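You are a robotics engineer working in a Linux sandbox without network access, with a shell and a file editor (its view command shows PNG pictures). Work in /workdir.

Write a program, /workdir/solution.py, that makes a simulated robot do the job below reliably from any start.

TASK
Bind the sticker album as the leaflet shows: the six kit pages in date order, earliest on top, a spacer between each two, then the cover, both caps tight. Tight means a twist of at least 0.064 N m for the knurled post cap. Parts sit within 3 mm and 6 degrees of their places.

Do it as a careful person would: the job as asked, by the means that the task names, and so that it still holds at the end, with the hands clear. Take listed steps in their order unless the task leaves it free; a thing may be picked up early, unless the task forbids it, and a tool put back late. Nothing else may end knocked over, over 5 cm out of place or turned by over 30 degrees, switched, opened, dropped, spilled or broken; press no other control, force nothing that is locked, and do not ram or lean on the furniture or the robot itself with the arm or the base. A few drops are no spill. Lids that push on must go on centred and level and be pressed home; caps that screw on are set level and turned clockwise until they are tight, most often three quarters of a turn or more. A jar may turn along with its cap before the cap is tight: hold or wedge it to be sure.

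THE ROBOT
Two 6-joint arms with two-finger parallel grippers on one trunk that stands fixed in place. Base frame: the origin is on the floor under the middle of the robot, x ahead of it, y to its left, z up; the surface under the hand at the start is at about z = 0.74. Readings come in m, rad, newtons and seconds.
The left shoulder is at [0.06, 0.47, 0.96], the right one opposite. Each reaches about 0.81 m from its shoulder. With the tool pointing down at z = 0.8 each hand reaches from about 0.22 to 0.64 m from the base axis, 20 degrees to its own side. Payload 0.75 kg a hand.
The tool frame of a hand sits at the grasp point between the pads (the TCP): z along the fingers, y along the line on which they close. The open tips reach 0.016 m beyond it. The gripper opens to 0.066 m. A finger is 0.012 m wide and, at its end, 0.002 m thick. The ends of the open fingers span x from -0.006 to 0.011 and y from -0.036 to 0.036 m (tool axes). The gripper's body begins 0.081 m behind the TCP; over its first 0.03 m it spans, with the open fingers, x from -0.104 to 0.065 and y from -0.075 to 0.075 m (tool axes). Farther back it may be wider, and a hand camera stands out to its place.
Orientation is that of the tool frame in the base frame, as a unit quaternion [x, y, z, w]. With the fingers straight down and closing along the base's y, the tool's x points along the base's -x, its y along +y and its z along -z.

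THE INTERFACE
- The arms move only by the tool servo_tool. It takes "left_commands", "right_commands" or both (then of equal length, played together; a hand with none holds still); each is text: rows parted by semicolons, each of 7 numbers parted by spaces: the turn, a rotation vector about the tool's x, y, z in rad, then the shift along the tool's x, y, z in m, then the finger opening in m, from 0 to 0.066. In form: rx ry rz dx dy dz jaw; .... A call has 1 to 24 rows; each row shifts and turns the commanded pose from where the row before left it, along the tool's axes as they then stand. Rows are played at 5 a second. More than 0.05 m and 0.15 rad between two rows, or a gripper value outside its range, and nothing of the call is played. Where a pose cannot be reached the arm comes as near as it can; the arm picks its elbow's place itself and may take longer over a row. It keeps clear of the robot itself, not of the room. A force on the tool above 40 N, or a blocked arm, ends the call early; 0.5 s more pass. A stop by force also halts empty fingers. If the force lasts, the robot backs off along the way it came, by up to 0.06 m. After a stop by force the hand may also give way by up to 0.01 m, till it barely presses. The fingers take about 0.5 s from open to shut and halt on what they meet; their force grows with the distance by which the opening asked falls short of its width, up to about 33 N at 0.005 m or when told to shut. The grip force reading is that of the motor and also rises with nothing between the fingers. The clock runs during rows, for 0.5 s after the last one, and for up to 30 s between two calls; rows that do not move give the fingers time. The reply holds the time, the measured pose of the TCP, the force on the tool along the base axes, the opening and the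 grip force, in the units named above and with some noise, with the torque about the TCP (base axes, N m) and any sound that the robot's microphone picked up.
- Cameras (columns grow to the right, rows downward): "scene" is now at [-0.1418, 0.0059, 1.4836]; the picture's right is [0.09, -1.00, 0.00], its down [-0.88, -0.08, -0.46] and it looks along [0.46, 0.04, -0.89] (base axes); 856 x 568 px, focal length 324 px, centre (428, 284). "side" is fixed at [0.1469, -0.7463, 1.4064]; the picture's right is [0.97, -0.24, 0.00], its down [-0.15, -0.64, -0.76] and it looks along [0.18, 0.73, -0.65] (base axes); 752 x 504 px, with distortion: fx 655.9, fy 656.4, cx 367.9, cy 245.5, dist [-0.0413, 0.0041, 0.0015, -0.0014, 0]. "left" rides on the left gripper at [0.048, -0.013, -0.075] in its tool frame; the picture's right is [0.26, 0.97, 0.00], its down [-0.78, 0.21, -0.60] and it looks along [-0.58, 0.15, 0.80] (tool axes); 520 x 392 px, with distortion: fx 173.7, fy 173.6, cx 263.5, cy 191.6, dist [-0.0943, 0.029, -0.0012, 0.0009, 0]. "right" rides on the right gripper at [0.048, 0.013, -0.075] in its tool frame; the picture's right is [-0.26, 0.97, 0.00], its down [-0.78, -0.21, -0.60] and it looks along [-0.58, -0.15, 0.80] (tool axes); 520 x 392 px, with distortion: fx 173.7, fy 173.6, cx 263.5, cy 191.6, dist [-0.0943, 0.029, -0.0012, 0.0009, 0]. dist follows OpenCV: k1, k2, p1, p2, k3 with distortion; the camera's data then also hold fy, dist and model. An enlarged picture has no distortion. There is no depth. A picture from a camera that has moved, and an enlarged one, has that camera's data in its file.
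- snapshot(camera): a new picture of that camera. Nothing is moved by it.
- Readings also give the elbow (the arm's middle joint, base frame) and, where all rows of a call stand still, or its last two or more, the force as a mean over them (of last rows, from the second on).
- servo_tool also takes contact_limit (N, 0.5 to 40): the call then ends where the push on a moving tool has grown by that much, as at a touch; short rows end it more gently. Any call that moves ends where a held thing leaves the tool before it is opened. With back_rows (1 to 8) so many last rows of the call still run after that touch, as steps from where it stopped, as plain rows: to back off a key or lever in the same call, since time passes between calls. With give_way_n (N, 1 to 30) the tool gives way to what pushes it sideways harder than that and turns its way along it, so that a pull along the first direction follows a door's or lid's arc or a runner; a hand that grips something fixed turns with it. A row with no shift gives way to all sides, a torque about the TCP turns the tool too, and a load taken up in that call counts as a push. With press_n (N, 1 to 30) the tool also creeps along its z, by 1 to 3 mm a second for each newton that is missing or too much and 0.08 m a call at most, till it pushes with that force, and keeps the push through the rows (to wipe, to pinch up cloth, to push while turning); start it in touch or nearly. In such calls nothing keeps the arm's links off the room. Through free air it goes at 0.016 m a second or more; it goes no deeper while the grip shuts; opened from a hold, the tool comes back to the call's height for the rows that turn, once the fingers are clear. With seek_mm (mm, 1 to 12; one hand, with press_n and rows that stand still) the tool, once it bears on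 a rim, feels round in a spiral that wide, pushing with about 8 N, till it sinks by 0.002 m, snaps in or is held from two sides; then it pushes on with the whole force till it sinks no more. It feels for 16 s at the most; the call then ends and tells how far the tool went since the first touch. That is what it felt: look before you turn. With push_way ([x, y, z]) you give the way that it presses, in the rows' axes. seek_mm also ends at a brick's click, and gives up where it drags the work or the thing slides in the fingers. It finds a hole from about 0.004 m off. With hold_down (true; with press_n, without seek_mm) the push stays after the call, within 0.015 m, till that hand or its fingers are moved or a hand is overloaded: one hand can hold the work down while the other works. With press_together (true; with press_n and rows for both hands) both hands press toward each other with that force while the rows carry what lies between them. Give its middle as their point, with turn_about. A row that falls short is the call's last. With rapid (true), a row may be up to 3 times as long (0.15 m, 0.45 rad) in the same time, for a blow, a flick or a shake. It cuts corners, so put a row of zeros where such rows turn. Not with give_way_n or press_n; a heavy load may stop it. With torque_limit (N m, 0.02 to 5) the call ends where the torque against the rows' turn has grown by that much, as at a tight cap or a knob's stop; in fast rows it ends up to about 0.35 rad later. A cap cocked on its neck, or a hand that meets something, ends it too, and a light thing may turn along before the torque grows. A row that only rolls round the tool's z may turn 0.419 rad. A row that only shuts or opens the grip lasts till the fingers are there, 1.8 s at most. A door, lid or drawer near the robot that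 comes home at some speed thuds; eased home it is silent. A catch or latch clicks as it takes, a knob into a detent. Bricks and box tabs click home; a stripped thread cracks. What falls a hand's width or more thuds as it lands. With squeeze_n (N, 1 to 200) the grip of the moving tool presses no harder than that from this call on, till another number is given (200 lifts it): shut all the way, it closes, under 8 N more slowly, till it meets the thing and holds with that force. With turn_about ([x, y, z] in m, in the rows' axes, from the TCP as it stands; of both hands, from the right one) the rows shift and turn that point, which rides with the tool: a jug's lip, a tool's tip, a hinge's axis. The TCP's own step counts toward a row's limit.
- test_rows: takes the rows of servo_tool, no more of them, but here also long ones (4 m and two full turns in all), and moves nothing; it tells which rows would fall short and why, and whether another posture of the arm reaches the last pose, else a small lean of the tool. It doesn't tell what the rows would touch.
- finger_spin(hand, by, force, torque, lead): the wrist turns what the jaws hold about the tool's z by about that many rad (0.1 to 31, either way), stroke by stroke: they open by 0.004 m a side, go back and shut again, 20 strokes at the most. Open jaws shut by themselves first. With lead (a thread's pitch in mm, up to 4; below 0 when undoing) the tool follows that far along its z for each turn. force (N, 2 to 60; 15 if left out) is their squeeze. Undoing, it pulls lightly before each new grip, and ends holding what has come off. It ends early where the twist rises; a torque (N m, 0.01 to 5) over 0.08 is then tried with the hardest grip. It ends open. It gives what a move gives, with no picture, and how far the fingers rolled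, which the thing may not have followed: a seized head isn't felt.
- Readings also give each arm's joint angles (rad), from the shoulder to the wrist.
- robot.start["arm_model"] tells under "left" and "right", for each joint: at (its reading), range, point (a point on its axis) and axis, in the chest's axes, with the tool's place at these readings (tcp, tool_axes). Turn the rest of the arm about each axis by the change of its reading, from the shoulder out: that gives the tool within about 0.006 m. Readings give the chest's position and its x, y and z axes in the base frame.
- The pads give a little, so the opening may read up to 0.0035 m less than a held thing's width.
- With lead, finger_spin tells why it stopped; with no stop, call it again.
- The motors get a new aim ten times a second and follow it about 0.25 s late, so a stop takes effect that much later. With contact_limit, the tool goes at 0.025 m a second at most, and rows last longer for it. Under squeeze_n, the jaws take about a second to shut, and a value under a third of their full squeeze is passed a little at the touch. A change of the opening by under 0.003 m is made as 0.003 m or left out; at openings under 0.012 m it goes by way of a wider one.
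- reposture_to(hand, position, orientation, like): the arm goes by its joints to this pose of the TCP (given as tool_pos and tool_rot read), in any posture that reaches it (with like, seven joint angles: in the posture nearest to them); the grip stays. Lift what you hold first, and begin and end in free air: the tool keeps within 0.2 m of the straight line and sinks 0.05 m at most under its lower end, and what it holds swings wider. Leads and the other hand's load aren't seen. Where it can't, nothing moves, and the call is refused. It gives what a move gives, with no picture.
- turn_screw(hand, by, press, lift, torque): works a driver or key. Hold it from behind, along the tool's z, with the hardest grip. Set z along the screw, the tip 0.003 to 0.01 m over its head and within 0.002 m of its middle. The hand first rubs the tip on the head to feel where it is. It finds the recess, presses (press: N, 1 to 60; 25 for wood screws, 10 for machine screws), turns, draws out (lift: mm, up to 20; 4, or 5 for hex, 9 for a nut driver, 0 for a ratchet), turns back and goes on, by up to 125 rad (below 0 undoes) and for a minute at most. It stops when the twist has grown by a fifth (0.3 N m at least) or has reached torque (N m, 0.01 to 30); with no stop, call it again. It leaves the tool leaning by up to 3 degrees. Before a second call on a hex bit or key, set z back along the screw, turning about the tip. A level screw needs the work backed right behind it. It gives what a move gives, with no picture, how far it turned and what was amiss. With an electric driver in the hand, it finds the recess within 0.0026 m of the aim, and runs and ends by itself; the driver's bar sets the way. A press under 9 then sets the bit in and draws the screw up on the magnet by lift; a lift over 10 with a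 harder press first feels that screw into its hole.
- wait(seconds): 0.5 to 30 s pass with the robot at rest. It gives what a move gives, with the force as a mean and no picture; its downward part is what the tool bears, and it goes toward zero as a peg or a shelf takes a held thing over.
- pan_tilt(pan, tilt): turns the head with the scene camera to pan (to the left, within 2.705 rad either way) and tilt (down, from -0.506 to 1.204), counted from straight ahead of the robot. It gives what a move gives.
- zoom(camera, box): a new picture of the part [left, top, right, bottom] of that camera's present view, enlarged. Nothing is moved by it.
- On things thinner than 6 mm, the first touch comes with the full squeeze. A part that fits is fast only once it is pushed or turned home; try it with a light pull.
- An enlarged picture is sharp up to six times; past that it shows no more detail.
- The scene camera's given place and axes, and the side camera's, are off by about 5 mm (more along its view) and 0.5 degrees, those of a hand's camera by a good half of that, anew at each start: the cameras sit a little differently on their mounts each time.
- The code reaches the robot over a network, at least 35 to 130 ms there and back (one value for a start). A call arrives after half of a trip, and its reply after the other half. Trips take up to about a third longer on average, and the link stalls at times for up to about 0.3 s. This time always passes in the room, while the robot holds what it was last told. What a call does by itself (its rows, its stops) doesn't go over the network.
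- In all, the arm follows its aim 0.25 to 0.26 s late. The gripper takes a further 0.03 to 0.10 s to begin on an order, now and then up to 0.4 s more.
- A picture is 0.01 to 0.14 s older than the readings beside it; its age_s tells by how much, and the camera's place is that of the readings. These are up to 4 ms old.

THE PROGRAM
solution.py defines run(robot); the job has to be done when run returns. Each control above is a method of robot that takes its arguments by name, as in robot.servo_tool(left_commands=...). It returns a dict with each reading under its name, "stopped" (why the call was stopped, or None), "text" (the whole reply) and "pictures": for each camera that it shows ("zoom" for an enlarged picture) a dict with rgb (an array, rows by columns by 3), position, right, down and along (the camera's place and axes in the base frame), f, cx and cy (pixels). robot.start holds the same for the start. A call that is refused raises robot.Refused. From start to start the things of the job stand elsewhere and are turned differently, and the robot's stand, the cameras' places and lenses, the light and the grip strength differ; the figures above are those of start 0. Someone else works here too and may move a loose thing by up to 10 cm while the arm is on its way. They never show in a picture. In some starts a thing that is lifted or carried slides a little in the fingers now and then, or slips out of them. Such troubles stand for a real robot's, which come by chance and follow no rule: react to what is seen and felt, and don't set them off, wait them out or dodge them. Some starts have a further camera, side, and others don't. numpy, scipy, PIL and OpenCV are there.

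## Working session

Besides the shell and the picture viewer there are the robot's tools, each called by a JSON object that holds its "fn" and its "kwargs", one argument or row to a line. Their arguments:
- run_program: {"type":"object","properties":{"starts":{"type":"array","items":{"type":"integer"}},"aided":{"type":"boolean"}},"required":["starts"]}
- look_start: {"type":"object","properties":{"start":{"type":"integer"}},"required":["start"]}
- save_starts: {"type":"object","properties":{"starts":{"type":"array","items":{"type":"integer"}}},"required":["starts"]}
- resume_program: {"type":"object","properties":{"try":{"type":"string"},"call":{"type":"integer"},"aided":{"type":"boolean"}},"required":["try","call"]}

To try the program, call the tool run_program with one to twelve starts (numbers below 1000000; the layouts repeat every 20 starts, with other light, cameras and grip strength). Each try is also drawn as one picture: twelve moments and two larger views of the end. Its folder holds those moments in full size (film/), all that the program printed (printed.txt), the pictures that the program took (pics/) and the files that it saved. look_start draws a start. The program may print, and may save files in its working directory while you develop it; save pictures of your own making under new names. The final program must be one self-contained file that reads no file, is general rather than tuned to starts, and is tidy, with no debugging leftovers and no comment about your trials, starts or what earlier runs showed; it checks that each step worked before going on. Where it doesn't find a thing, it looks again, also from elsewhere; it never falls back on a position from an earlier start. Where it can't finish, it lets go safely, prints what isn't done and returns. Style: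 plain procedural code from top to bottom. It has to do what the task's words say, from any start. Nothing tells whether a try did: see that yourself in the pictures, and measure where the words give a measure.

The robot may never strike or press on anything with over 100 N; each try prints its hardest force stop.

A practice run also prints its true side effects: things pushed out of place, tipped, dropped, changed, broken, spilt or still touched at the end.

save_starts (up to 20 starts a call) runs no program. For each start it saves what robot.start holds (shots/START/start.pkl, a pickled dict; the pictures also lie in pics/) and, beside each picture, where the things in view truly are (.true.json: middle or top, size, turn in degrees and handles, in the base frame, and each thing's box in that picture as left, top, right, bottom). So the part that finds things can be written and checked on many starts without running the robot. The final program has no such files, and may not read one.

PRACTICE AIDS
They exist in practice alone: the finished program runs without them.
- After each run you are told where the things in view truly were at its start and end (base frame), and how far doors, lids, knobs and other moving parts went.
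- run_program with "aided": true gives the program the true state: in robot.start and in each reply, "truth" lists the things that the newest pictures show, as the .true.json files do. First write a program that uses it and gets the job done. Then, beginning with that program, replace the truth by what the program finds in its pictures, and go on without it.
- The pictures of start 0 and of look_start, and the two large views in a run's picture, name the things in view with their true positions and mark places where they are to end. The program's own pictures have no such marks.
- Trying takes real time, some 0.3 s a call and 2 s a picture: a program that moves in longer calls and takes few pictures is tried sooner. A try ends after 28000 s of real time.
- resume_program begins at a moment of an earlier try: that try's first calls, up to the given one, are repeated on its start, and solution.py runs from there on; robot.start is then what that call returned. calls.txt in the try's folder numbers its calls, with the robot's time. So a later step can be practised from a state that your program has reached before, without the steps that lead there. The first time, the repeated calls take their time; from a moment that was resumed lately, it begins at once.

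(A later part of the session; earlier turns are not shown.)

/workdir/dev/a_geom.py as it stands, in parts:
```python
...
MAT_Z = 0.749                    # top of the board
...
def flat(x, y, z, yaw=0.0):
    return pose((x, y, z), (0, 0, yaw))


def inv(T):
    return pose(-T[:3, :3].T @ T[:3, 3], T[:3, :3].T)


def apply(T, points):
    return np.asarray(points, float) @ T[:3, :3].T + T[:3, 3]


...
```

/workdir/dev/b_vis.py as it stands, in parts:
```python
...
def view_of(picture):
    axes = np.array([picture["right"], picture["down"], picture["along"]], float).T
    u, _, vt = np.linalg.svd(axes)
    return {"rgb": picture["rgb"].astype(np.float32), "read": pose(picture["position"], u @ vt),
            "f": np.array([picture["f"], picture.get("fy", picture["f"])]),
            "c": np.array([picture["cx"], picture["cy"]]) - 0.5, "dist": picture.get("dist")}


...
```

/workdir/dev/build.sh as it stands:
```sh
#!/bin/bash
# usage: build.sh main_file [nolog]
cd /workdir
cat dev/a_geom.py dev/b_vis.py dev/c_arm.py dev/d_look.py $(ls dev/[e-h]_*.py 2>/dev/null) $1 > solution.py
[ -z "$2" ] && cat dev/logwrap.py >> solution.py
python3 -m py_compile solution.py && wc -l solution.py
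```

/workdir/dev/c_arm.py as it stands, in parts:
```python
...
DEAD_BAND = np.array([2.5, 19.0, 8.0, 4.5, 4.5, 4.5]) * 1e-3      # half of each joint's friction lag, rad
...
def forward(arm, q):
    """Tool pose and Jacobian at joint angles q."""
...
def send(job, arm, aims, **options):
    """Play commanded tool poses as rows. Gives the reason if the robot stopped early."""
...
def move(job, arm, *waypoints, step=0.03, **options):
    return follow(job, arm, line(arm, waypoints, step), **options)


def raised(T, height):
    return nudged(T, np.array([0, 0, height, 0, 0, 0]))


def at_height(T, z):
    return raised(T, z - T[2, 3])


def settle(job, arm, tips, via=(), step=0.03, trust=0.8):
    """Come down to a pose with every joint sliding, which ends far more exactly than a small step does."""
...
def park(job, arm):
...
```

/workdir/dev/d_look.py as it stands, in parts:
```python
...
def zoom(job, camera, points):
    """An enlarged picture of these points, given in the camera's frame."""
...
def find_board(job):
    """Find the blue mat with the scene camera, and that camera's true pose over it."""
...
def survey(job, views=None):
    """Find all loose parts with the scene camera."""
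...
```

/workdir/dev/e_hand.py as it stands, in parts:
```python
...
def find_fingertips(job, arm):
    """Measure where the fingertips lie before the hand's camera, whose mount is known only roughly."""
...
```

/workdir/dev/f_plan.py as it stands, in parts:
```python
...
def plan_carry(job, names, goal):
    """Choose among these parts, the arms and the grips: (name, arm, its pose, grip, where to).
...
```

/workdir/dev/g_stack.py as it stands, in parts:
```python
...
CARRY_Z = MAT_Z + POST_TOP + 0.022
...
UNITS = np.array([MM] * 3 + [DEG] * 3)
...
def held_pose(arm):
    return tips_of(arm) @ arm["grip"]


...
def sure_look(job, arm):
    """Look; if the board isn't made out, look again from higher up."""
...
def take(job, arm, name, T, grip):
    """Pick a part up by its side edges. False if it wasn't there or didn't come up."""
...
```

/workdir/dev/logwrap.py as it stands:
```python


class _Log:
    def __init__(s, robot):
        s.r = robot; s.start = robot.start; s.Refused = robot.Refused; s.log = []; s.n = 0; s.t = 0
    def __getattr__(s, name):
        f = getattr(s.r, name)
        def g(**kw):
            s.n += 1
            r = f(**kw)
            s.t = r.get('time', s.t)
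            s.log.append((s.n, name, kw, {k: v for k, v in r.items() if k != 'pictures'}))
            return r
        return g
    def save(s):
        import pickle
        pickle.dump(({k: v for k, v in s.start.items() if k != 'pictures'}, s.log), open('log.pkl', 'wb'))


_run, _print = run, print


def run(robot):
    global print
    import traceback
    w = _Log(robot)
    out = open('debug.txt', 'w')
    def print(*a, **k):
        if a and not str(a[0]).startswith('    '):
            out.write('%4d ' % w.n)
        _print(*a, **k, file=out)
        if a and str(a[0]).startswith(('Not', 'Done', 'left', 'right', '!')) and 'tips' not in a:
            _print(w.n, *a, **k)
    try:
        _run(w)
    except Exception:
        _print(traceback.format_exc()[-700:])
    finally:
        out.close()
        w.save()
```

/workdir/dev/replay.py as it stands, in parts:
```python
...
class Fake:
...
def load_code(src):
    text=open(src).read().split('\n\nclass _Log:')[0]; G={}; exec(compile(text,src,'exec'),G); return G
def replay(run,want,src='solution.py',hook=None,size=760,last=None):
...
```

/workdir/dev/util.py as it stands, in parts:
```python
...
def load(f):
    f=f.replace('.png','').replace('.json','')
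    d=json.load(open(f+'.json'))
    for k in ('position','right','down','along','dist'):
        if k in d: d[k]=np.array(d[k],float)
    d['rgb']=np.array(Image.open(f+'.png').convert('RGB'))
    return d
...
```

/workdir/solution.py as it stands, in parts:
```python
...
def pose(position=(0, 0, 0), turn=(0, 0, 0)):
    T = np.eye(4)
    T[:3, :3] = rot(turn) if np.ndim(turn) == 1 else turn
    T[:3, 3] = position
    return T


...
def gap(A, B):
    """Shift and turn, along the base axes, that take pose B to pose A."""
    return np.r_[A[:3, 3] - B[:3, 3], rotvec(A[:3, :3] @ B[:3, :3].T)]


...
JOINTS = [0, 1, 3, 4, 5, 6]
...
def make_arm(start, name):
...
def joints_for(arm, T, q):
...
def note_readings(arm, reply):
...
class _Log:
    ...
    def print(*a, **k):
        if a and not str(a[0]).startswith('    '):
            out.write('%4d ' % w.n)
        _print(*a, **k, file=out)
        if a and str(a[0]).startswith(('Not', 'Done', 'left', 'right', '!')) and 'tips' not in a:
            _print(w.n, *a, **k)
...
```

View /workdir/tmp/a.png

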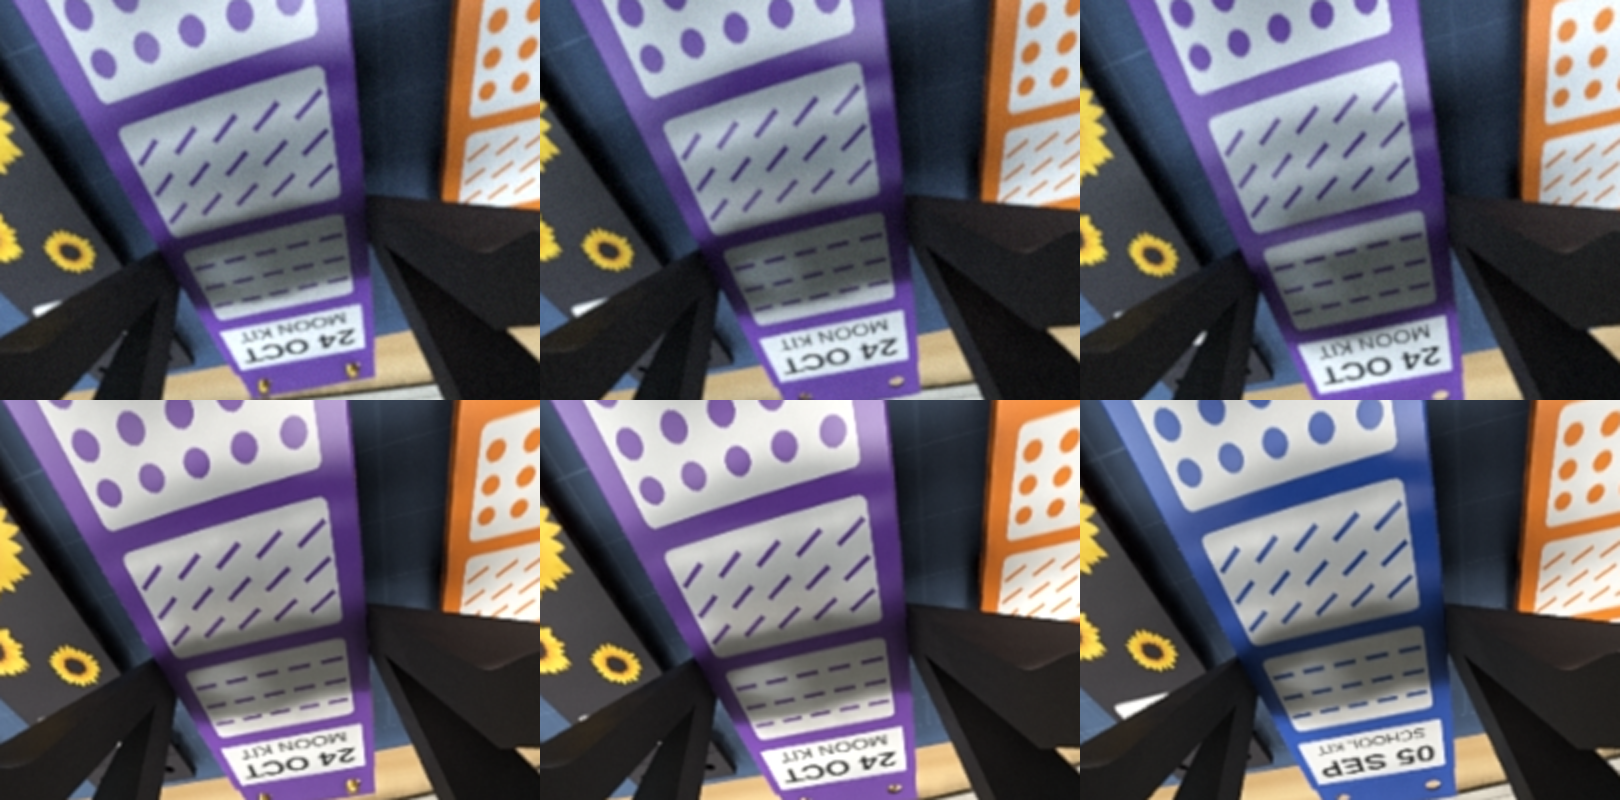

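```bash
cd /workdir; cat dev/an9.py; python3 dev/an9.py 012_start10 right 20 66; python3 dev/an9.py 012_start6 right 20 57
```

```text
import sys,pickle; sys.path.insert(0,'dev')
import replay,util; globals().update(replay.load_code('solution.py'))
np.set_printoptions(linewidth=200,suppress=True,precision=0)
F=replay.Fake(sys.argv[1]); name=sys.argv[2]; lo,hi=(int(sys.argv[3]),int(sys.argv[4])) if len(sys.argv)>3 else (0,9999)
arm=make_arm(F.start,name); aim=arm['aim']; qc=arm['q']
def f(v): return ' '.join('%4d'%round(x) for x in v)
for n,call,kw,r in F.L:
    if call=='servo_tool' and name+'_commands' in kw:
        rows=[[float(x) for x in row.split()] for row in kw[name+'_commands'].split(';')]
        Q=[qc]
        for row in rows: aim=aim@pose(row[3:6],row[:3]); Q.append(joints_for(arm,aim,Q[-1]))
        q0=arm['q']; note_readings(arm,r); qc=Q[-1]
        if lo<=n<=hi: print('%3d %2d rows | last row'%(n,len(rows)),f((Q[-1]-Q[-2])*1e3),'| dq',f((arm['q']-q0)*1e3),'| q-cmd',f((arm['q']-qc)*1e3),'| F',f(arm['force']), 'z %.0f'%(arm['read'][2,3]*1e3), r['stopped'][:30] if r['stopped'] else '')
        if r['stopped']: aim=arm['read']; qc=arm['q']
 20  3 rows | last row    0  -11   -5    3   13   -4 | dq    2  -29   -2   -2   46   -2 | q-cmd    2   47    0   22    3  -16 | F    2    1   -3 z 783 
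 22  8 rows | last row   42   69 -129   -1   64   37 | dq  302  207 -570  -21  380  289 | q-cmd   -2   -2   12   22   -7  -16 | F   -5   -4   -1 z 827 
 24  5 rows | last row    3    9    7    6  -14    8 | dq    1   32   -1    0  -32    3 | q-cmd    1    1  -10   14    2  -14 | F    1    0    1 z 811 
 26  5 rows | last row    3    9    7    6  -14    8 | dq   -2   15   -2    1   -8   -2 | q-cmd    2    6  -17   14    8  -16 | F    1    0    2 z 803 
 28  3 rows | last row    0    3    2   -1   -5    0 | dq    0    9    9   -1  -20    2 | q-cmd    3    6  -15   18    5  -17 | F    0    1    0 z 796 
 30  2 rows | last row    0  -11  -14    1   16   -5 | dq    0  -16  -10    6   37   -1 | q-cmd    1   51    0   18    2  -10 | F    0    0   -3 z 807 
 31  5 rows | last row    3    9    7    6  -14    8 | dq   -2   -8   -5   -3    3    1 | q-cmd    1    2  -14   16    9  -11 | F    0    0    1 z 813 
 33  5 rows | last row    3    9    7    6  -14    8 | dq    1    9   16   -6  -24   -1 | q-cmd    2   -4   -3   13    6  -11 | F    1    0    3 z 804 
 34  6 rows | last row    3    9    7    6  -14    8 | dq   -1   12  -24    2    7   -3 | q-cmd    1    4  -19   13   10  -13 | F    1    0    3 z 804 
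 35  6 rows | last row    3    9    7    6  -14    8 | dq    0  -10   21    7   -9   -1 | q-cmd    0   -1   -7   20    4  -15 | F    0    0    2 z 803 
 36  6 rows | last row    3    9    7    6  -14    8 | dq    2    5  -10  -11    6    5 | q-cmd    2    2  -13   12    7  -12 | F    0   -1    2 z 803 
 38  3 rows | last row   -1    4    1    1   -5    1 | dq    0   12    2    6  -13    2 | q-cmd    3    4  -15   16    8  -11 | F    0    0    3 z 796 
 40  2 rows | last row    0  -11  -13    1   16   -5 | dq    0   -6  -24    6   42    3 | q-cmd    2   57  -11   16   11   -6 | F    0    0   -2 z 806 
 41  5 rows | last row    3    9    7    7  -14    7 | dq  -26   42 -101   77  118  -70 | q-cmd    1    5  -15   12    7  -12 | F    2    0    1 z 811 
 43  5 rows | last row    3    9    7    7  -14    7 | dq   -2   10    5    5  -12   -4 | q-cmd    0    6  -18   14    9  -13 | F    1    0    1 z 804 
 45  3 rows | last row    0    3    2   -2   -5    1 | dq    1   12    3    0  -15    1 | q-cmd    0    9  -22   19    9  -14 | F    0    0    0 z 796 
 47  2 rows | last row    0  -11  -19    0   16   -1 | dq   -1   -9  -16    4   40    0 | q-cmd   -2   59  -14   19   11  -13 | F    2    1   -2 z 806 
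 48  5 rows | last row    3    8    8    7  -14    7 | dq    1   -6   -7    0    2    1 | q-cmd   -1   10  -22   19   13  -11 | F    2    0    0 z 811 
 50  5 rows | last row    3    9    7    6  -14    7 | dq    2    8    6  -12  -15   -2 | q-cmd    0   10  -29   13   20  -12 | F    0    0    1 z 805 
 51  6 rows | last row    3    9    7    7  -14    7 | dq    1   -2    8    5   -9    4 | q-cmd    2    8  -25   13   16   -9 | F    1    0    3 z 804 
 52  6 rows | last row    3    9    7    7  -14    7 | dq   -2    2    5    5   -8    0 | q-cmd    2    9  -19   16    6   -7 | F   -2   -1    1 z 801 
 53  6 rows | last row    3    9    7    6  -14    7 | dq   -1   -3   -4   -6    9   -5 | q-cmd    1    6  -20   12    9  -10 | F    0   -1    3 z 804 
 54  6 rows | last row    3    9    7    7  -14    7 | dq   -1    1    3    2   -5    0 | q-cmd    0    6  -15   12    4  -11 | F    0    0    2 z 802 
 55  6 rows | last row    3    9    7    7  -14    7 | dq    1    0   -3    7    9   -2 | q-cmd    0    4  -15   18    9  -13 | F    1    1    1 z 804 
 56  6 rows | last row    3    9    7    6  -14    7 | dq    0    3   -5    0    1    2 | q-cmd   -1    7  -19   21   11  -13 | F    1    0    0 z 803 
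 58  3 rows | last row    0    4    1   -5   -4    0 | dq    5   10    1  -15  -14    8 | q-cmd    4    6  -18   16   10   -6 | F   -2   -1    2 z 797 
 60  2 rows | last row    0  -11   -7    1   16   -2 | dq    1   -6  -22   -6   43    3 | q-cmd    1   60  -12   17   10   -6 | F   -1    1   -3 z 806 
 61  5 rows | last row    3    8    8    7  -14    6 | dq  -30   55 -121   79  122  -52 | q-cmd    2   10  -22   13    9   -8 | F    1    2    1 z 810 
 63  5 rows | last row    3    8    7    7  -14    6 | dq   -1   11   -1    4   -4   -3 | q-cmd    3   12  -29   11   16   -7 | F    1    0    1 z 805 
 65  3 rows | last row    0    3    3    0   -6   -2 | dq    1   11    9    1  -15    1 | q-cmd    4   14  -29   10   19   -3 | F   -1   -2    1 z 796 
 20  3 rows | last row    0  -13   -4    4   14   -4 | dq    2  -42    2    6   48   -9 | q-cmd    4   42   -1   24    1  -12 | F    1    0   -2 z 785 
 22  8 rows | last row   42   65 -120    3   60   35 | dq  316  201 -554   -6  391  279 | q-cmd    1   -2   15   15   -4  -15 | F   -4   -4    0 z 828 
 24  5 rows | last row    3   10    7    6  -14    8 | dq    0   33   -3    5  -34    4 | q-cmd    1    4  -13   14    7  -17 | F    1    1    1 z 812 
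 26  5 rows | last row    3   10    6    6  -14    8 | dq   -1   21  -11    4   -6    8 | q-cmd    1   11  -26   16   20  -14 | F    1    0    2 z 804 
 28  3 rows | last row    0    2    5   -4   -9    0 | dq    1    6   12    1  -23    3 | q-cmd    2   10  -25   24   19  -12 | F    2    2    1 z 797 
 30  2 rows | last row    0  -13  -14    3   17   -5 | dq    2  -25    0    8   29  -12 | q-cmd    2   50   -3   20    4  -11 | F    0    0   -2 z 810 
 31  5 rows | last row    3   10    7    6  -14    8 | dq   -1   -4    3  -11   -7    9 | q-cmd    3    5  -11   14    7   -9 | F    0    0    1 z 812 
 33  5 rows | last row    3   10    6    6  -14    8 | dq   -3   14   -1    1  -10   -7 | q-cmd    2    2   -7   15    6  -11 | F    1    1    1 z 804 
 34  6 rows | last row    3   10    6    6  -14    8 | dq    0    6  -14    1   10    2 | q-cmd    1    7  -17   16   16  -11 | F    1    1    1 z 805 
 35  6 rows | last row    3   10    6    6  -14    8 | dq    2   -2    5   -1   -6   -4 | q-cmd    2    7  -19   17   16  -15 | F    1    2    1 z 805 
 36  6 rows | last row    3   10    6    6  -14    8 | dq   -1   -5    9    1   -6   -3 | q-cmd    1    3  -12   18   12  -21 | F    2    1    0 z 805 
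 38  6 rows | last row    3   10    6    6  -14    8 | dq    4    6   -8   -7    4   13 | q-cmd    4    6  -16   12   14  -11 | F    2    0    1 z 804 
 40  6 rows | last row    3   10    6    6  -14    8 | dq   -5   -3    3   11   -4   -9 | q-cmd    0    4  -14   20   11  -17 | F    2    1    2 z 805 
 42  3 rows | last row    1    5    0   -3   -3    1 | dq    4   17    0  -11  -15    8 | q-cmd    3    8  -17   23   10  -13 | F    1    1    2 z 796 
 44  2 rows | last row    0  -13  -14    4   16   -7 | dq    2  -22    3   -4   28   -5 | q-cmd    2   49    1   17    2   -9 | F    0    0   -3 z 806 
 45  5 rows | last row    3   10    7    6  -14    8 | dq   -3   -6   -8   10   12   -4 | q-cmd    0   10  -22   16   18  -18 | F    1    0    1 z 811 
 47  5 rows | last row    3   10    6    6  -14    8 | dq    5   11    5   -3  -18   12 | q-cmd    4   12  -27   13   23  -11 | F    0    2    2 z 804 
 48  6 rows | last row    3   10    6    6  -14    8 | dq   -3   -9   19    2  -23   -6 | q-cmd    3    5  -12   12    4  -12 | F    1    2    0 z 804 
 50  6 rows | last row    3   10    6    6  -14    8 | dq   -3    4  -12    9   21   -9 | q-cmd    1    6  -15   21   12  -20 | F    1    1    0 z 804 
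 51  6 rows | last row    3   10    6    6  -14    8 | dq    1    3   -3   -9   -3   11 | q-cmd    1    9  -18   15   10  -14 | F    1    0    2 z 804 
 52  6 rows | last row    3   10    6    6  -14    8 | dq    3    1   -3   -3    8    2 | q-cmd    4   11  -21   12   17  -11 | F    1    1    0 z 804 
 54  6 rows | last row    3   10    6    6  -14    8 | dq   -3   -2    3    7   -5   -6 | q-cmd    2   11  -21   17   17  -15 | F    1    1    0 z 804 
 56  3 rows | last row    0    4    1   -2   -5    1 | dq    1    8    5   -2  -18    6 | q-cmd    3    7  -21   22   15  -12 | F    1    1    2 z 799 
```

```bash
cd /workdir; cat > dev/an11.py <<'E'
import sys,pickle; sys.path.insert(0,'dev')
import replay,util; globals().update(replay.load_code('solution.py'))
np.set_printoptions(linewidth=200,suppress=True,precision=0)
F=replay.Fake(sys.argv[1]); name=sys.argv[2]; lo,hi=(int(sys.argv[3]),int(sys.argv[4])) if len(sys.argv)>3 else (0,9999)
arm=make_arm(F.start,name); aim=arm['aim']; qc=arm['q']
def f(v,p='%4.0f'): return ' '.join(p%x for x in v)
qr0=qc
for n,call,kw,r in F.L:
    if name+'_tool_pos' in r: 
        qr=np.array(r[name+'_joint angles'])[JOINTS]; note_readings(arm,r)
    if call=='reposture_to' and kw['hand']==name: aim=pose(kw['position'],Rotation.from_quat(kw['orientation']).as_matrix()); qc=joints_for(arm,aim,qr)
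    if call=='servo_tool' and name+'_commands' in kw:
        rows=[[float(x) for x in row.split()] for row in kw[name+'_commands'].split(';')]
        Q=[qc]
        for row in rows: aim=aim@pose(row[3:6],row[:3]); Q.append(joints_for(arm,aim,Q[-1]))
        if lo<=n<=hi: print('%3d %2d | dcmd'%(n,len(rows)),f((Q[-1]-qc)*1e3),'| dq',f((qr-qr0)*1e3),'| q-cmd',f((qr-Q[-1])*1e3),'| ik-q',f((arm['q']-qr)*1e3,'%3.0f'),'| p-cmd',f(gap(arm['read'],aim)[:3]*1e3,'%5.1f'), r['stopped'][:30] if r['stopped'] else '')
        qc=Q[-1]; qr0=qr
        if r['stopped']: aim=arm['read']; qc=arm['q']
E
python3 dev/an11.py 012_start10 right 30 58; python3 dev/an11.py 012_start6 right 30 55; python3 - <<'E'
import pickle
s,L=pickle.load(open('/workdir/runs/012_start6/log.pkl','rb'))
for n,c,k,r in L[32:36]: print(n,c,{a:b for a,b in r.items() if a.startswith('left') and ('tool' in a or 'joint' in a)})
print(s['arm_model']['right'])
E
```

```text
 30  2 | dcmd    1  -61  -24    6   39   -7 | dq    0  -16  -11    6   37    2 | q-cmd   -1   54    9   -1    1    2 | ik-q  -1   0   1   2   0  -3 | p-cmd  -7.4  -7.7 -33.9 
 31  5 | dcmd   -2   42    8   -1   -3    2 | dq   -2   -9   -1   -2    0   -2 | q-cmd   -1    3    1   -2    4   -2 | ik-q  -1   1  -4   0   3  -0 | p-cmd   0.3  -2.2  -1.6 
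 33  5 | dcmd    1   14    5   -2  -21   -2 | dq    0   11   12   -5  -21   -3 | q-cmd   -2   -0    7   -5    4   -3 | ik-q  -1  -1   1  -0   0   2 | p-cmd  -0.9  -3.8  -1.7 
 34  6 | dcmd   -0    4   -8    2    2   -0 | dq   -2   10  -21    3    7    0 | q-cmd   -4    6   -6   -4    8   -3 | ik-q   0   1  -2  -1   0  -1 | p-cmd   1.5  -2.4  -1.7 
 35  6 | dcmd    1   -5    9    1   -3    2 | dq    0   -8   19    7   -9   -2 | q-cmd   -4    2    4    2    2   -6 | ik-q   0  -1  -0  -0   0   0 | p-cmd  -0.3  -2.8  -2.3 
 36  6 | dcmd    0    2   -4   -3    3    1 | dq    2    5   -9  -10    6    4 | q-cmd   -3    6   -1   -5    5   -4 | ik-q   0  -1  -1  -2   0   1 | p-cmd   0.5  -2.8  -2.4 
 38  3 | dcmd   -2   10    4    1  -15    1 | dq    0   12    0    3  -13    3 | q-cmd   -1    7   -5   -3    7   -2 | ik-q   0  -1   1   1  -0  -0 | p-cmd  -0.4  -1.5  -2.9 
 40  2 | dcmd    1  -60  -27    6   39   -2 | dq    0   -7  -22    7   41    4 | q-cmd   -2   60    0   -2    9    4 | ik-q   0  -0  -1   0   1  -1 | p-cmd  -6.8  -7.2 -34.1 
 41  5 | dcmd  -25   94  -99   80  123  -63 | dq  -25   42 -105   77  120  -69 | q-cmd   -2    8   -6   -5    6   -2 | ik-q  -0  -1   3   0  -1  -2 | p-cmd   0.6  -2.6  -3.2 
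 43  5 | dcmd   -1    9    7    3  -14   -3 | dq   -3    9    9    5  -16   -7 | q-cmd   -4    8   -4   -3    3   -6 | ik-q   0  -0  -1  -0   2   1 | p-cmd   1.1  -2.7  -2.9 
 45  3 | dcmd    1   10    7   -5  -15    2 | dq    2   12    5    0  -15    4 | q-cmd   -4   10   -6    2    4   -4 | ik-q  -0   0  -3  -0   2  -2 | p-cmd   1.1  -1.5  -3.1 
 47  2 | dcmd   -0  -60  -24    4   37   -0 | dq   -2   -7  -21    2   43    0 | q-cmd   -5   63   -3    0    9   -4 | ik-q   0  -2   1   2  -1  -2 | p-cmd  -5.9  -7.9 -34.3 
 48  5 | dcmd    0   44    1   -0    1   -1 | dq    2   -7   -5    0    0    0 | q-cmd   -4   12   -9    1    8   -3 | ik-q  -1  -1  -0   1   1  -1 | p-cmd   0.8  -2.3  -3.6 
 50  5 | dcmd    1    8   12   -5  -23   -1 | dq    1    9    5  -11  -14   -4 | q-cmd   -4   13  -16   -5   17   -5 | ik-q  -0  -1   0   1   0   1 | p-cmd   1.5  -2.6  -1.9 
 51  6 | dcmd   -1   -0    4    5   -5    1 | dq    2   -2    9    6  -10    4 | q-cmd   -1   11  -12   -4   12   -2 | ik-q  -1  -1  -1  -1   1   0 | p-cmd   0.8  -1.5  -1.8 
 52  6 | dcmd   -2    1   -1    1    2   -2 | dq   -2    2    3    3   -7    2 | q-cmd   -1   11   -8   -2    3    2 | ik-q  -1  -1   1   1  -1  -2 | p-cmd   0.5  -1.2  -4.1 
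 53  6 | dcmd   -0   -0   -3   -2    5   -1 | dq   -1   -2   -5   -5   10   -6 | q-cmd   -2   10   -9   -5    8   -3 | ik-q  -1  -2   2  -0  -2  -0 | p-cmd   1.2  -2.3  -2.4 
 54  6 | dcmd    0    1   -1    2    1    1 | dq   -2   -2    5    2   -7    0 | q-cmd   -4    6   -3   -5    0   -3 | ik-q   0   1   1  -0   0   0 | p-cmd   1.6  -2.8  -3.4 
 55  6 | dcmd    1    1   -3    1    3    1 | dq    2    2   -5    8   11   -3 | q-cmd   -3    7   -5    2    8   -7 | ik-q  -1  -2   2  -1  -2   2 | p-cmd   0.3  -2.4  -2.5 
 56  6 | dcmd    0    1   -1   -3   -1    1 | dq    0    2   -2   -1   -2    5 | q-cmd   -4    8   -5    4    7   -3 | ik-q  -1  -0  -0  -0   1  -2 | p-cmd   0.4  -2.3  -2.8 
 58  3 | dcmd    0   11    1  -11  -13    1 | dq    3   10    0  -16  -12    5 | q-cmd   -1    7   -6   -1    8    1 | ik-q   0  -0   1   0  -0   1 | p-cmd  -0.6  -1.0  -2.8 
 30  2 | dcmd    0  -64  -23   12   44  -12 | dq    2  -28    0    7   28  -11 | q-cmd   -1   47   11    1   -3   -2 | ik-q  -0   2   1   0   1   1 | p-cmd  -7.0  -7.4 -29.4 
 31  5 | dcmd   -2   40   12   -5  -10    7 | dq   -2   -1    2  -11   -5    9 | q-cmd   -1    5    2   -5    1    1 | ik-q   1  -1   2   0  -1   1 | p-cmd  -0.6  -2.0  -3.3 
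 33  5 | dcmd   -2   17   -6    1   -9   -4 | dq   -3   14   -2    4   -9   -7 | q-cmd   -1    2    5   -1    1   -2 | ik-q   0  -1   3  -2  -2   1 | p-cmd  -1.1  -3.0  -3.1 
 34  6 | dcmd    1    2   -3   -1    1    2 | dq    0    5  -12    0    9    2 | q-cmd   -2    5   -3   -1   10   -2 | ik-q  -0   1   1  -2  -1   1 | p-cmd  -0.1  -2.7  -2.6 
 35  6 | dcmd    1   -2    6   -1   -7    0 | dq    1   -2    7   -2   -7   -2 | q-cmd   -2    6   -3   -2    9   -4 | ik-q   0   1  -1  -0   1  -1 | p-cmd  -0.2  -2.2  -2.4 
 36  6 | dcmd   -0   -1    2   -1   -2    2 | dq   -1   -3    9    0   -7   -2 | q-cmd   -3    3    4   -1    4   -8 | ik-q   0  -1  -1   1   1  -2 | p-cmd  -0.7  -3.1  -2.3 
 38  6 | dcmd    1    2   -4   -1    2    4 | dq    3    7  -12   -7    8   12 | q-cmd   -0    8   -4   -7   10    0 | ik-q   1  -3   3   1  -3  -1 | p-cmd  -0.6  -2.2  -2.6 
 40  6 | dcmd   -1   -1    1    3   -1   -3 | dq   -5   -6    5   11   -7   -8 | q-cmd   -4    2    0    1    4   -5 | ik-q   0   1   1   1   1  -1 | p-cmd   0.1  -2.6  -2.0 
 42  3 | dcmd    1   13    2  -13  -13    4 | dq    5   18    2  -11  -15    7 | q-cmd   -1    8   -0    4    2   -2 | ik-q  -0  -0  -2   1   1  -1 | p-cmd  -1.0  -0.8  -3.6 
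 44  2 | dcmd    2  -63  -15    2   35   -9 | dq    2  -21    0   -3   29   -5 | q-cmd   -1   49   15   -1   -4    2 | ik-q   0  -1   1   0  -0  -0 | p-cmd  -7.3  -8.4 -30.3 
 45  5 | dcmd    0   34   14   11   -4    6 | dq   -2   -7   -7    8   11   -2 | q-cmd   -3    9   -6   -4   11   -6 | ik-q  -1   0  -0   2   0  -2 | p-cmd   0.8  -2.8  -3.2 
 47  5 | dcmd    1    9   10    0  -23    5 | dq    4   12    5   -1  -19   10 | q-cmd    0   12  -12   -6   15   -1 | ik-q  -0  -0  -0   0   2   0 | p-cmd   0.4  -1.4  -2.8 
 48  6 | dcmd   -3   -2    4    2   -4   -5 | dq   -4   -7   16    3  -18   -7 | q-cmd   -1    7    0   -5    0   -3 | ik-q   1  -2   3  -1  -3   2 | p-cmd   0.2  -1.7  -3.2 
 50  6 | dcmd   -0    3   -9    1   13   -1 | dq   -2    2   -9    9   19   -8 | q-cmd   -3    5    0    3    6  -10 | ik-q   0   1   0  -1  -1   0 | p-cmd  -0.4  -2.4  -3.2 
 51  6 | dcmd    1    0   -1   -4   -1    4 | dq    2    3   -5  -11   -3   12 | q-cmd   -2    8   -4   -4    5   -2 | ik-q  -0   1   2   1  -1  -1 | p-cmd   0.8  -2.2  -3.6 
 52  6 | dcmd    0   -1    1    1    0   -1 | dq    2    2   -2    0    7    0 | q-cmd   -1   11   -7   -5   11   -1 | ik-q   1  -1   1  -2  -0   1 | p-cmd  -0.1  -2.0  -3.6 
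 54  6 | dcmd   -1   -2    3    2   -4   -2 | dq   -2   -2    3    4   -5   -4 | q-cmd   -2   10   -7   -3   10   -3 | ik-q  -0  -0   1   1  -0  -2 | p-cmd   0.1  -2.1  -3.7 
33 servo_tool {'left_tool_pos': [0.2754, 0.5025, 0.9909], 'left_tool_rot': [0.0, 1.0, 0.002, 0.003], 'left_joint angles': [-0.147, -0.447, 0.0, 2.238, -0.003, 1.346, -0.147]}
34 servo_tool {'left_tool_pos': [0.2754, 0.5025, 0.9909], 'left_tool_rot': [0.0, 1.0, 0.002, 0.003], 'left_joint angles': [-0.147, -0.447, 0.0, 2.238, -0.003, 1.346, -0.147]}
35 servo_tool {'left_tool_pos': [0.2754, 0.5025, 0.9908], 'left_tool_rot': [0.0, 1.0, 0.002, 0.003], 'left_joint angles': [-0.147, -0.447, 0.0, 2.238, -0.003, 1.346, -0.147]}
36 servo_tool {'left_tool_pos': [0.2754, 0.5026, 0.9908], 'left_tool_rot': [0.0, 1.0, 0.002, 0.003], 'left_joint angles': [-0.147, -0.447, 0.0, 2.238, -0.003, 1.346, -0.147]}
{'at': [0.88558, 0.18169, 0.0, 1.39731, 0.00052, 1.57708, 0.88279], 'range': [[-3.05433, 3.05433], [-1.81514, 1.22173], [0.0, 0.0], [0.03491, 3.10669], [-3.05433, 3.05433], [-1.8326, 2.19911], [-3.05433, 3.05433]], 'point': [[0.06, -0.47, -0.048], [0.06, -0.47, 0.0], [0.06, -0.47, 0.0], [0.1314, -0.3827, 0.2843], [0.2579, -0.2278, 0.2827], [0.3212, -0.1504, 0.2819], [0.3203, -0.1516, 0.1771]], 'axis': [[0.0, 0.0, 1.0], [-0.7742, 0.6329, 0.0], [0.0, 0.0, 0.0], [-0.7742, 0.6329, 0.0], [0.6329, 0.7742, -0.0081], [-0.7742, 0.6329, 0.0004], [-0.0094, -0.0108, -0.9999]], 'slides': [False, False, False, False, False, False, False], 'tcp': [0.3194, -0.1526, 0.0822], 'tool_axes': [[-1.0, -0.0018, 0.0086], [-0.0019, 0.9999, -0.0108], [-0.0086, -0.0108, -0.9999]]}
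```

```bash
cd /workdir
cat > dev/exp7.py <<'E'


def run(robot):
    np.set_printoptions(suppress=True, precision=2, linewidth=200)
    start = robot.start
    job = {"robot": robot, "arms": [make_arm(start, name) for name in ("left", "right")], "bound": {}, "parts": {}, "risers": [],
           "wide": {name: view_of(start["pictures"][name]) for name in ("left", "right")}}
    for arm in job["arms"]:
        park(job, arm)
        find_fingertips(job, arm)
    survey(job, find_board(job))
    posts = apply(job["back"], [[x, y, z] for x in (-0.012, 0.012) for y in (-0.03, 0.03) for z in (0.0, 0.046)])
    zoom(job, "scene", apply(inv(job["scene"]), posts))
    goal = raised(job["back"], 0.003)
    name, arm, T, grip, target = plan_carry(job, ["purple"], goal)
    take(job, arm, name, T, grip)
    over = at_height(job["back"], CARRY_Z + 0.004) @ flat(-0.035, 0, 0)
    move(job, arm, at_height(held_pose(arm), over[2, 3]) @ inv(arm["grip"]), over @ inv(arm["grip"]))
    for z in (0.062, 0.046):
        settle(job, arm, at_height(over, MAT_Z + z) @ inv(arm["grip"]))
        view, camera = sure_look(job, arm)
        zoom(job, arm["name"], apply(inv(camera), posts))
    over = raised(job["back"], 0.060)
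    settle(job, arm, over @ inv(arm["grip"]))
    settle(job, arm, over @ inv(arm["grip"]))
    view, camera = sure_look(job, arm)
    zoom(job, arm["name"], apply(inv(camera), posts))
    for j, way, back in ((1, 1, 0.055), (0, 1, 0.02), (2, 1, 0.035), (4, -1, 0.03), (3, 1, 0.03)):
        settle(job, arm, over @ inv(arm["grip"]))
        a = joints_for(arm, arm["aim"], arm["q"])
        e = np.eye(6)[j]
        a = a - arm["way"] * DEAD_BAND * (1 - e) * 0.8
        send(job, arm, [forward(arm, a)[0]])
        T0 = held_pose(arm)
        for k in range(7):
            send(job, arm, [forward(arm, a - e * way * back * s)[0] for s in ((1, 1, 0.66, 0.33, 0) if j != 1 else (1, 1, 0.25, 0.16, 0.08, 0))])
            print("RES joint", j, (gap(held_pose(arm), T0) / UNITS).round(1))
E
dev/build.sh dev/exp7.py
```

```text
1264 solution.py
```

{"fn": "run_program", "kwargs": {
  "starts": [6,10]
}}

```text
start 6: the program ran to its end; ended at 111 s after 78 calls; force stops 0; side effects: moon page is still touched; picture: runs/013_start6/film.png
truly, at the start (base frame, m): green winter kit page middle [0.441, 0.15, 0.759], turned -90.0 degrees; spacer strip middle [0.29, 0.23, 0.758], turned -90.0 degrees; purple moon kit page middle [0.441, -0.29, 0.759], turned -90.0 degrees; spacer strip middle [0.29, 0.14, 0.758], turned -90.0 degrees; orange pumpkin kit page middle [0.441, -0.026, 0.759], turned -90.0 degrees; spacer strip middle [0.29, 0.05, 0.758], turned -90.0 degrees; brown acorn kit page middle [0.441, 0.238, 0.759], turned -90.0 degrees; spacer strip middle [0.29, -0.28, 0.758], turned -90.0 degrees; blue school kit page middle [0.441, -0.378, 0.759], turned -90.0 degrees; spacer strip middle [0.29, -0.37, 0.758], turned -90.0 degrees; red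 apple kit page middle [0.441, 0.062, 0.759], turned -90.0 degrees; album front cover middle [0.447, -0.202, 0.757], turned -90.0 degrees; knurled post cap middle [0.285, -0.079, 0.756], turned 90.0 degrees; knurled post cap middle [0.285, -0.149, 0.756], turned 90.0 degrees; album board middle [0.39, -0.07, 0.748], turned -90.0 degrees; album back cover middle [0.44, -0.114, 0.769], turned -90.0 degrees
truly, at the end (base frame, m): green winter kit page middle [0.441, 0.15, 0.759], turned -90.0 degrees; spacer strip middle [0.29, 0.23, 0.758], turned -90.0 degrees; purple moon kit page middle [0.44, -0.112, 0.811], turned -90.0 degrees; spacer strip middle [0.29, 0.14, 0.758], turned -90.0 degrees; orange pumpkin kit page middle [0.441, -0.026, 0.759], turned -90.0 degrees; spacer strip middle [0.29, 0.05, 0.758], turned -90.0 degrees; brown acorn kit page middle [0.441, 0.238, 0.759], turned -90.0 degrees; spacer strip middle [0.29, -0.28, 0.758], turned -90.0 degrees; blue school kit page middle [0.441, -0.378, 0.759], turned -90.0 degrees; spacer strip middle [0.29, -0.37, 0.758], turned -90.0 degrees; red apple kit page middle [0.441, 0.062, 0.759], turned -90.0 degrees; album front cover middle [0.447, -0.202, 0.757], turned -90.0 degrees; knurled post cap middle [0.285, -0.079, 0.756], turned 90.0 degrees; knurled post cap middle [0.285, -0.149, 0.756], turned 90.0 degrees; album back cover middle [0.44, -0.114, 0.769], turned -90.0 degrees; album board middle [0.39, -0.07, 0.748], turned -90.0 degrees

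start 10: the program ran to its end; ended at 113 s after 78 calls; force stops 0; side effects: moon page is still touched; picture: runs/013_start10/film.png
truly, at the start (base frame, m): green winter kit page middle [0.491, 0.15, 0.759], turned -90.0 degrees; spacer strip middle [0.34, 0.23, 0.758], turned -90.0 degrees; purple moon kit page middle [0.491, -0.29, 0.759], turned -90.0 degrees; spacer strip middle [0.34, 0.14, 0.758], turned -90.0 degrees; orange pumpkin kit page middle [0.491, -0.026, 0.759], turned -90.0 degrees; spacer strip middle [0.34, 0.05, 0.758], turned -90.0 degrees; brown acorn kit page middle [0.491, 0.238, 0.759], turned -90.0 degrees; spacer strip middle [0.34, -0.28, 0.758], turned -90.0 degrees; blue school kit page middle [0.491, -0.378, 0.759], turned -90.0 degrees; spacer strip middle [0.34, -0.37, 0.758], turned -90.0 degrees; red apple kit page middle [0.491, 0.062, 0.759], turned -90.0 degrees; album front cover middle [0.497, -0.202, 0.757], turned -90.0 degrees; knurled post cap middle [0.353, -0.085, 0.756], turned -48.0 degrees; knurled post cap middle [0.335, -0.149, 0.756], turned 90.0 degrees; album back cover middle [0.49, -0.114, 0.769], turned -90.0 degrees; album board middle [0.44, -0.07, 0.748], turned -90.0 degrees
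truly, at the end (base frame, m): green winter kit page middle [0.491, 0.15, 0.759], turned -90.0 degrees; spacer strip middle [0.34, 0.23, 0.758], turned -90.0 degrees; purple moon kit page middle [0.49, -0.115, 0.81], turned -90.0 degrees; spacer strip middle [0.34, 0.14, 0.758], turned -90.0 degrees; orange pumpkin kit page middle [0.491, -0.026, 0.759], turned -90.0 degrees; spacer strip middle [0.34, 0.05, 0.758], turned -90.0 degrees; brown acorn kit page middle [0.491, 0.238, 0.759], turned -90.0 degrees; spacer strip middle [0.34, -0.28, 0.758], turned -90.0 degrees; blue school kit page middle [0.491, -0.378, 0.759], turned -90.0 degrees; spacer strip middle [0.34, -0.37, 0.758], turned -90.0 degrees; red apple kit page middle [0.491, 0.062, 0.759], turned -90.0 degrees; album front cover middle [0.497, -0.202, 0.757], turned -90.0 degrees; knurled post cap middle [0.353, -0.085, 0.756], turned -48.0 degrees; knurled post cap middle [0.335, -0.149, 0.756], turned 90.0 degrees; album back cover middle [0.49, -0.114, 0.769], turned -90.0 degrees; album board middle [0.44, -0.07, 0.748], turned -90.0 degrees
```

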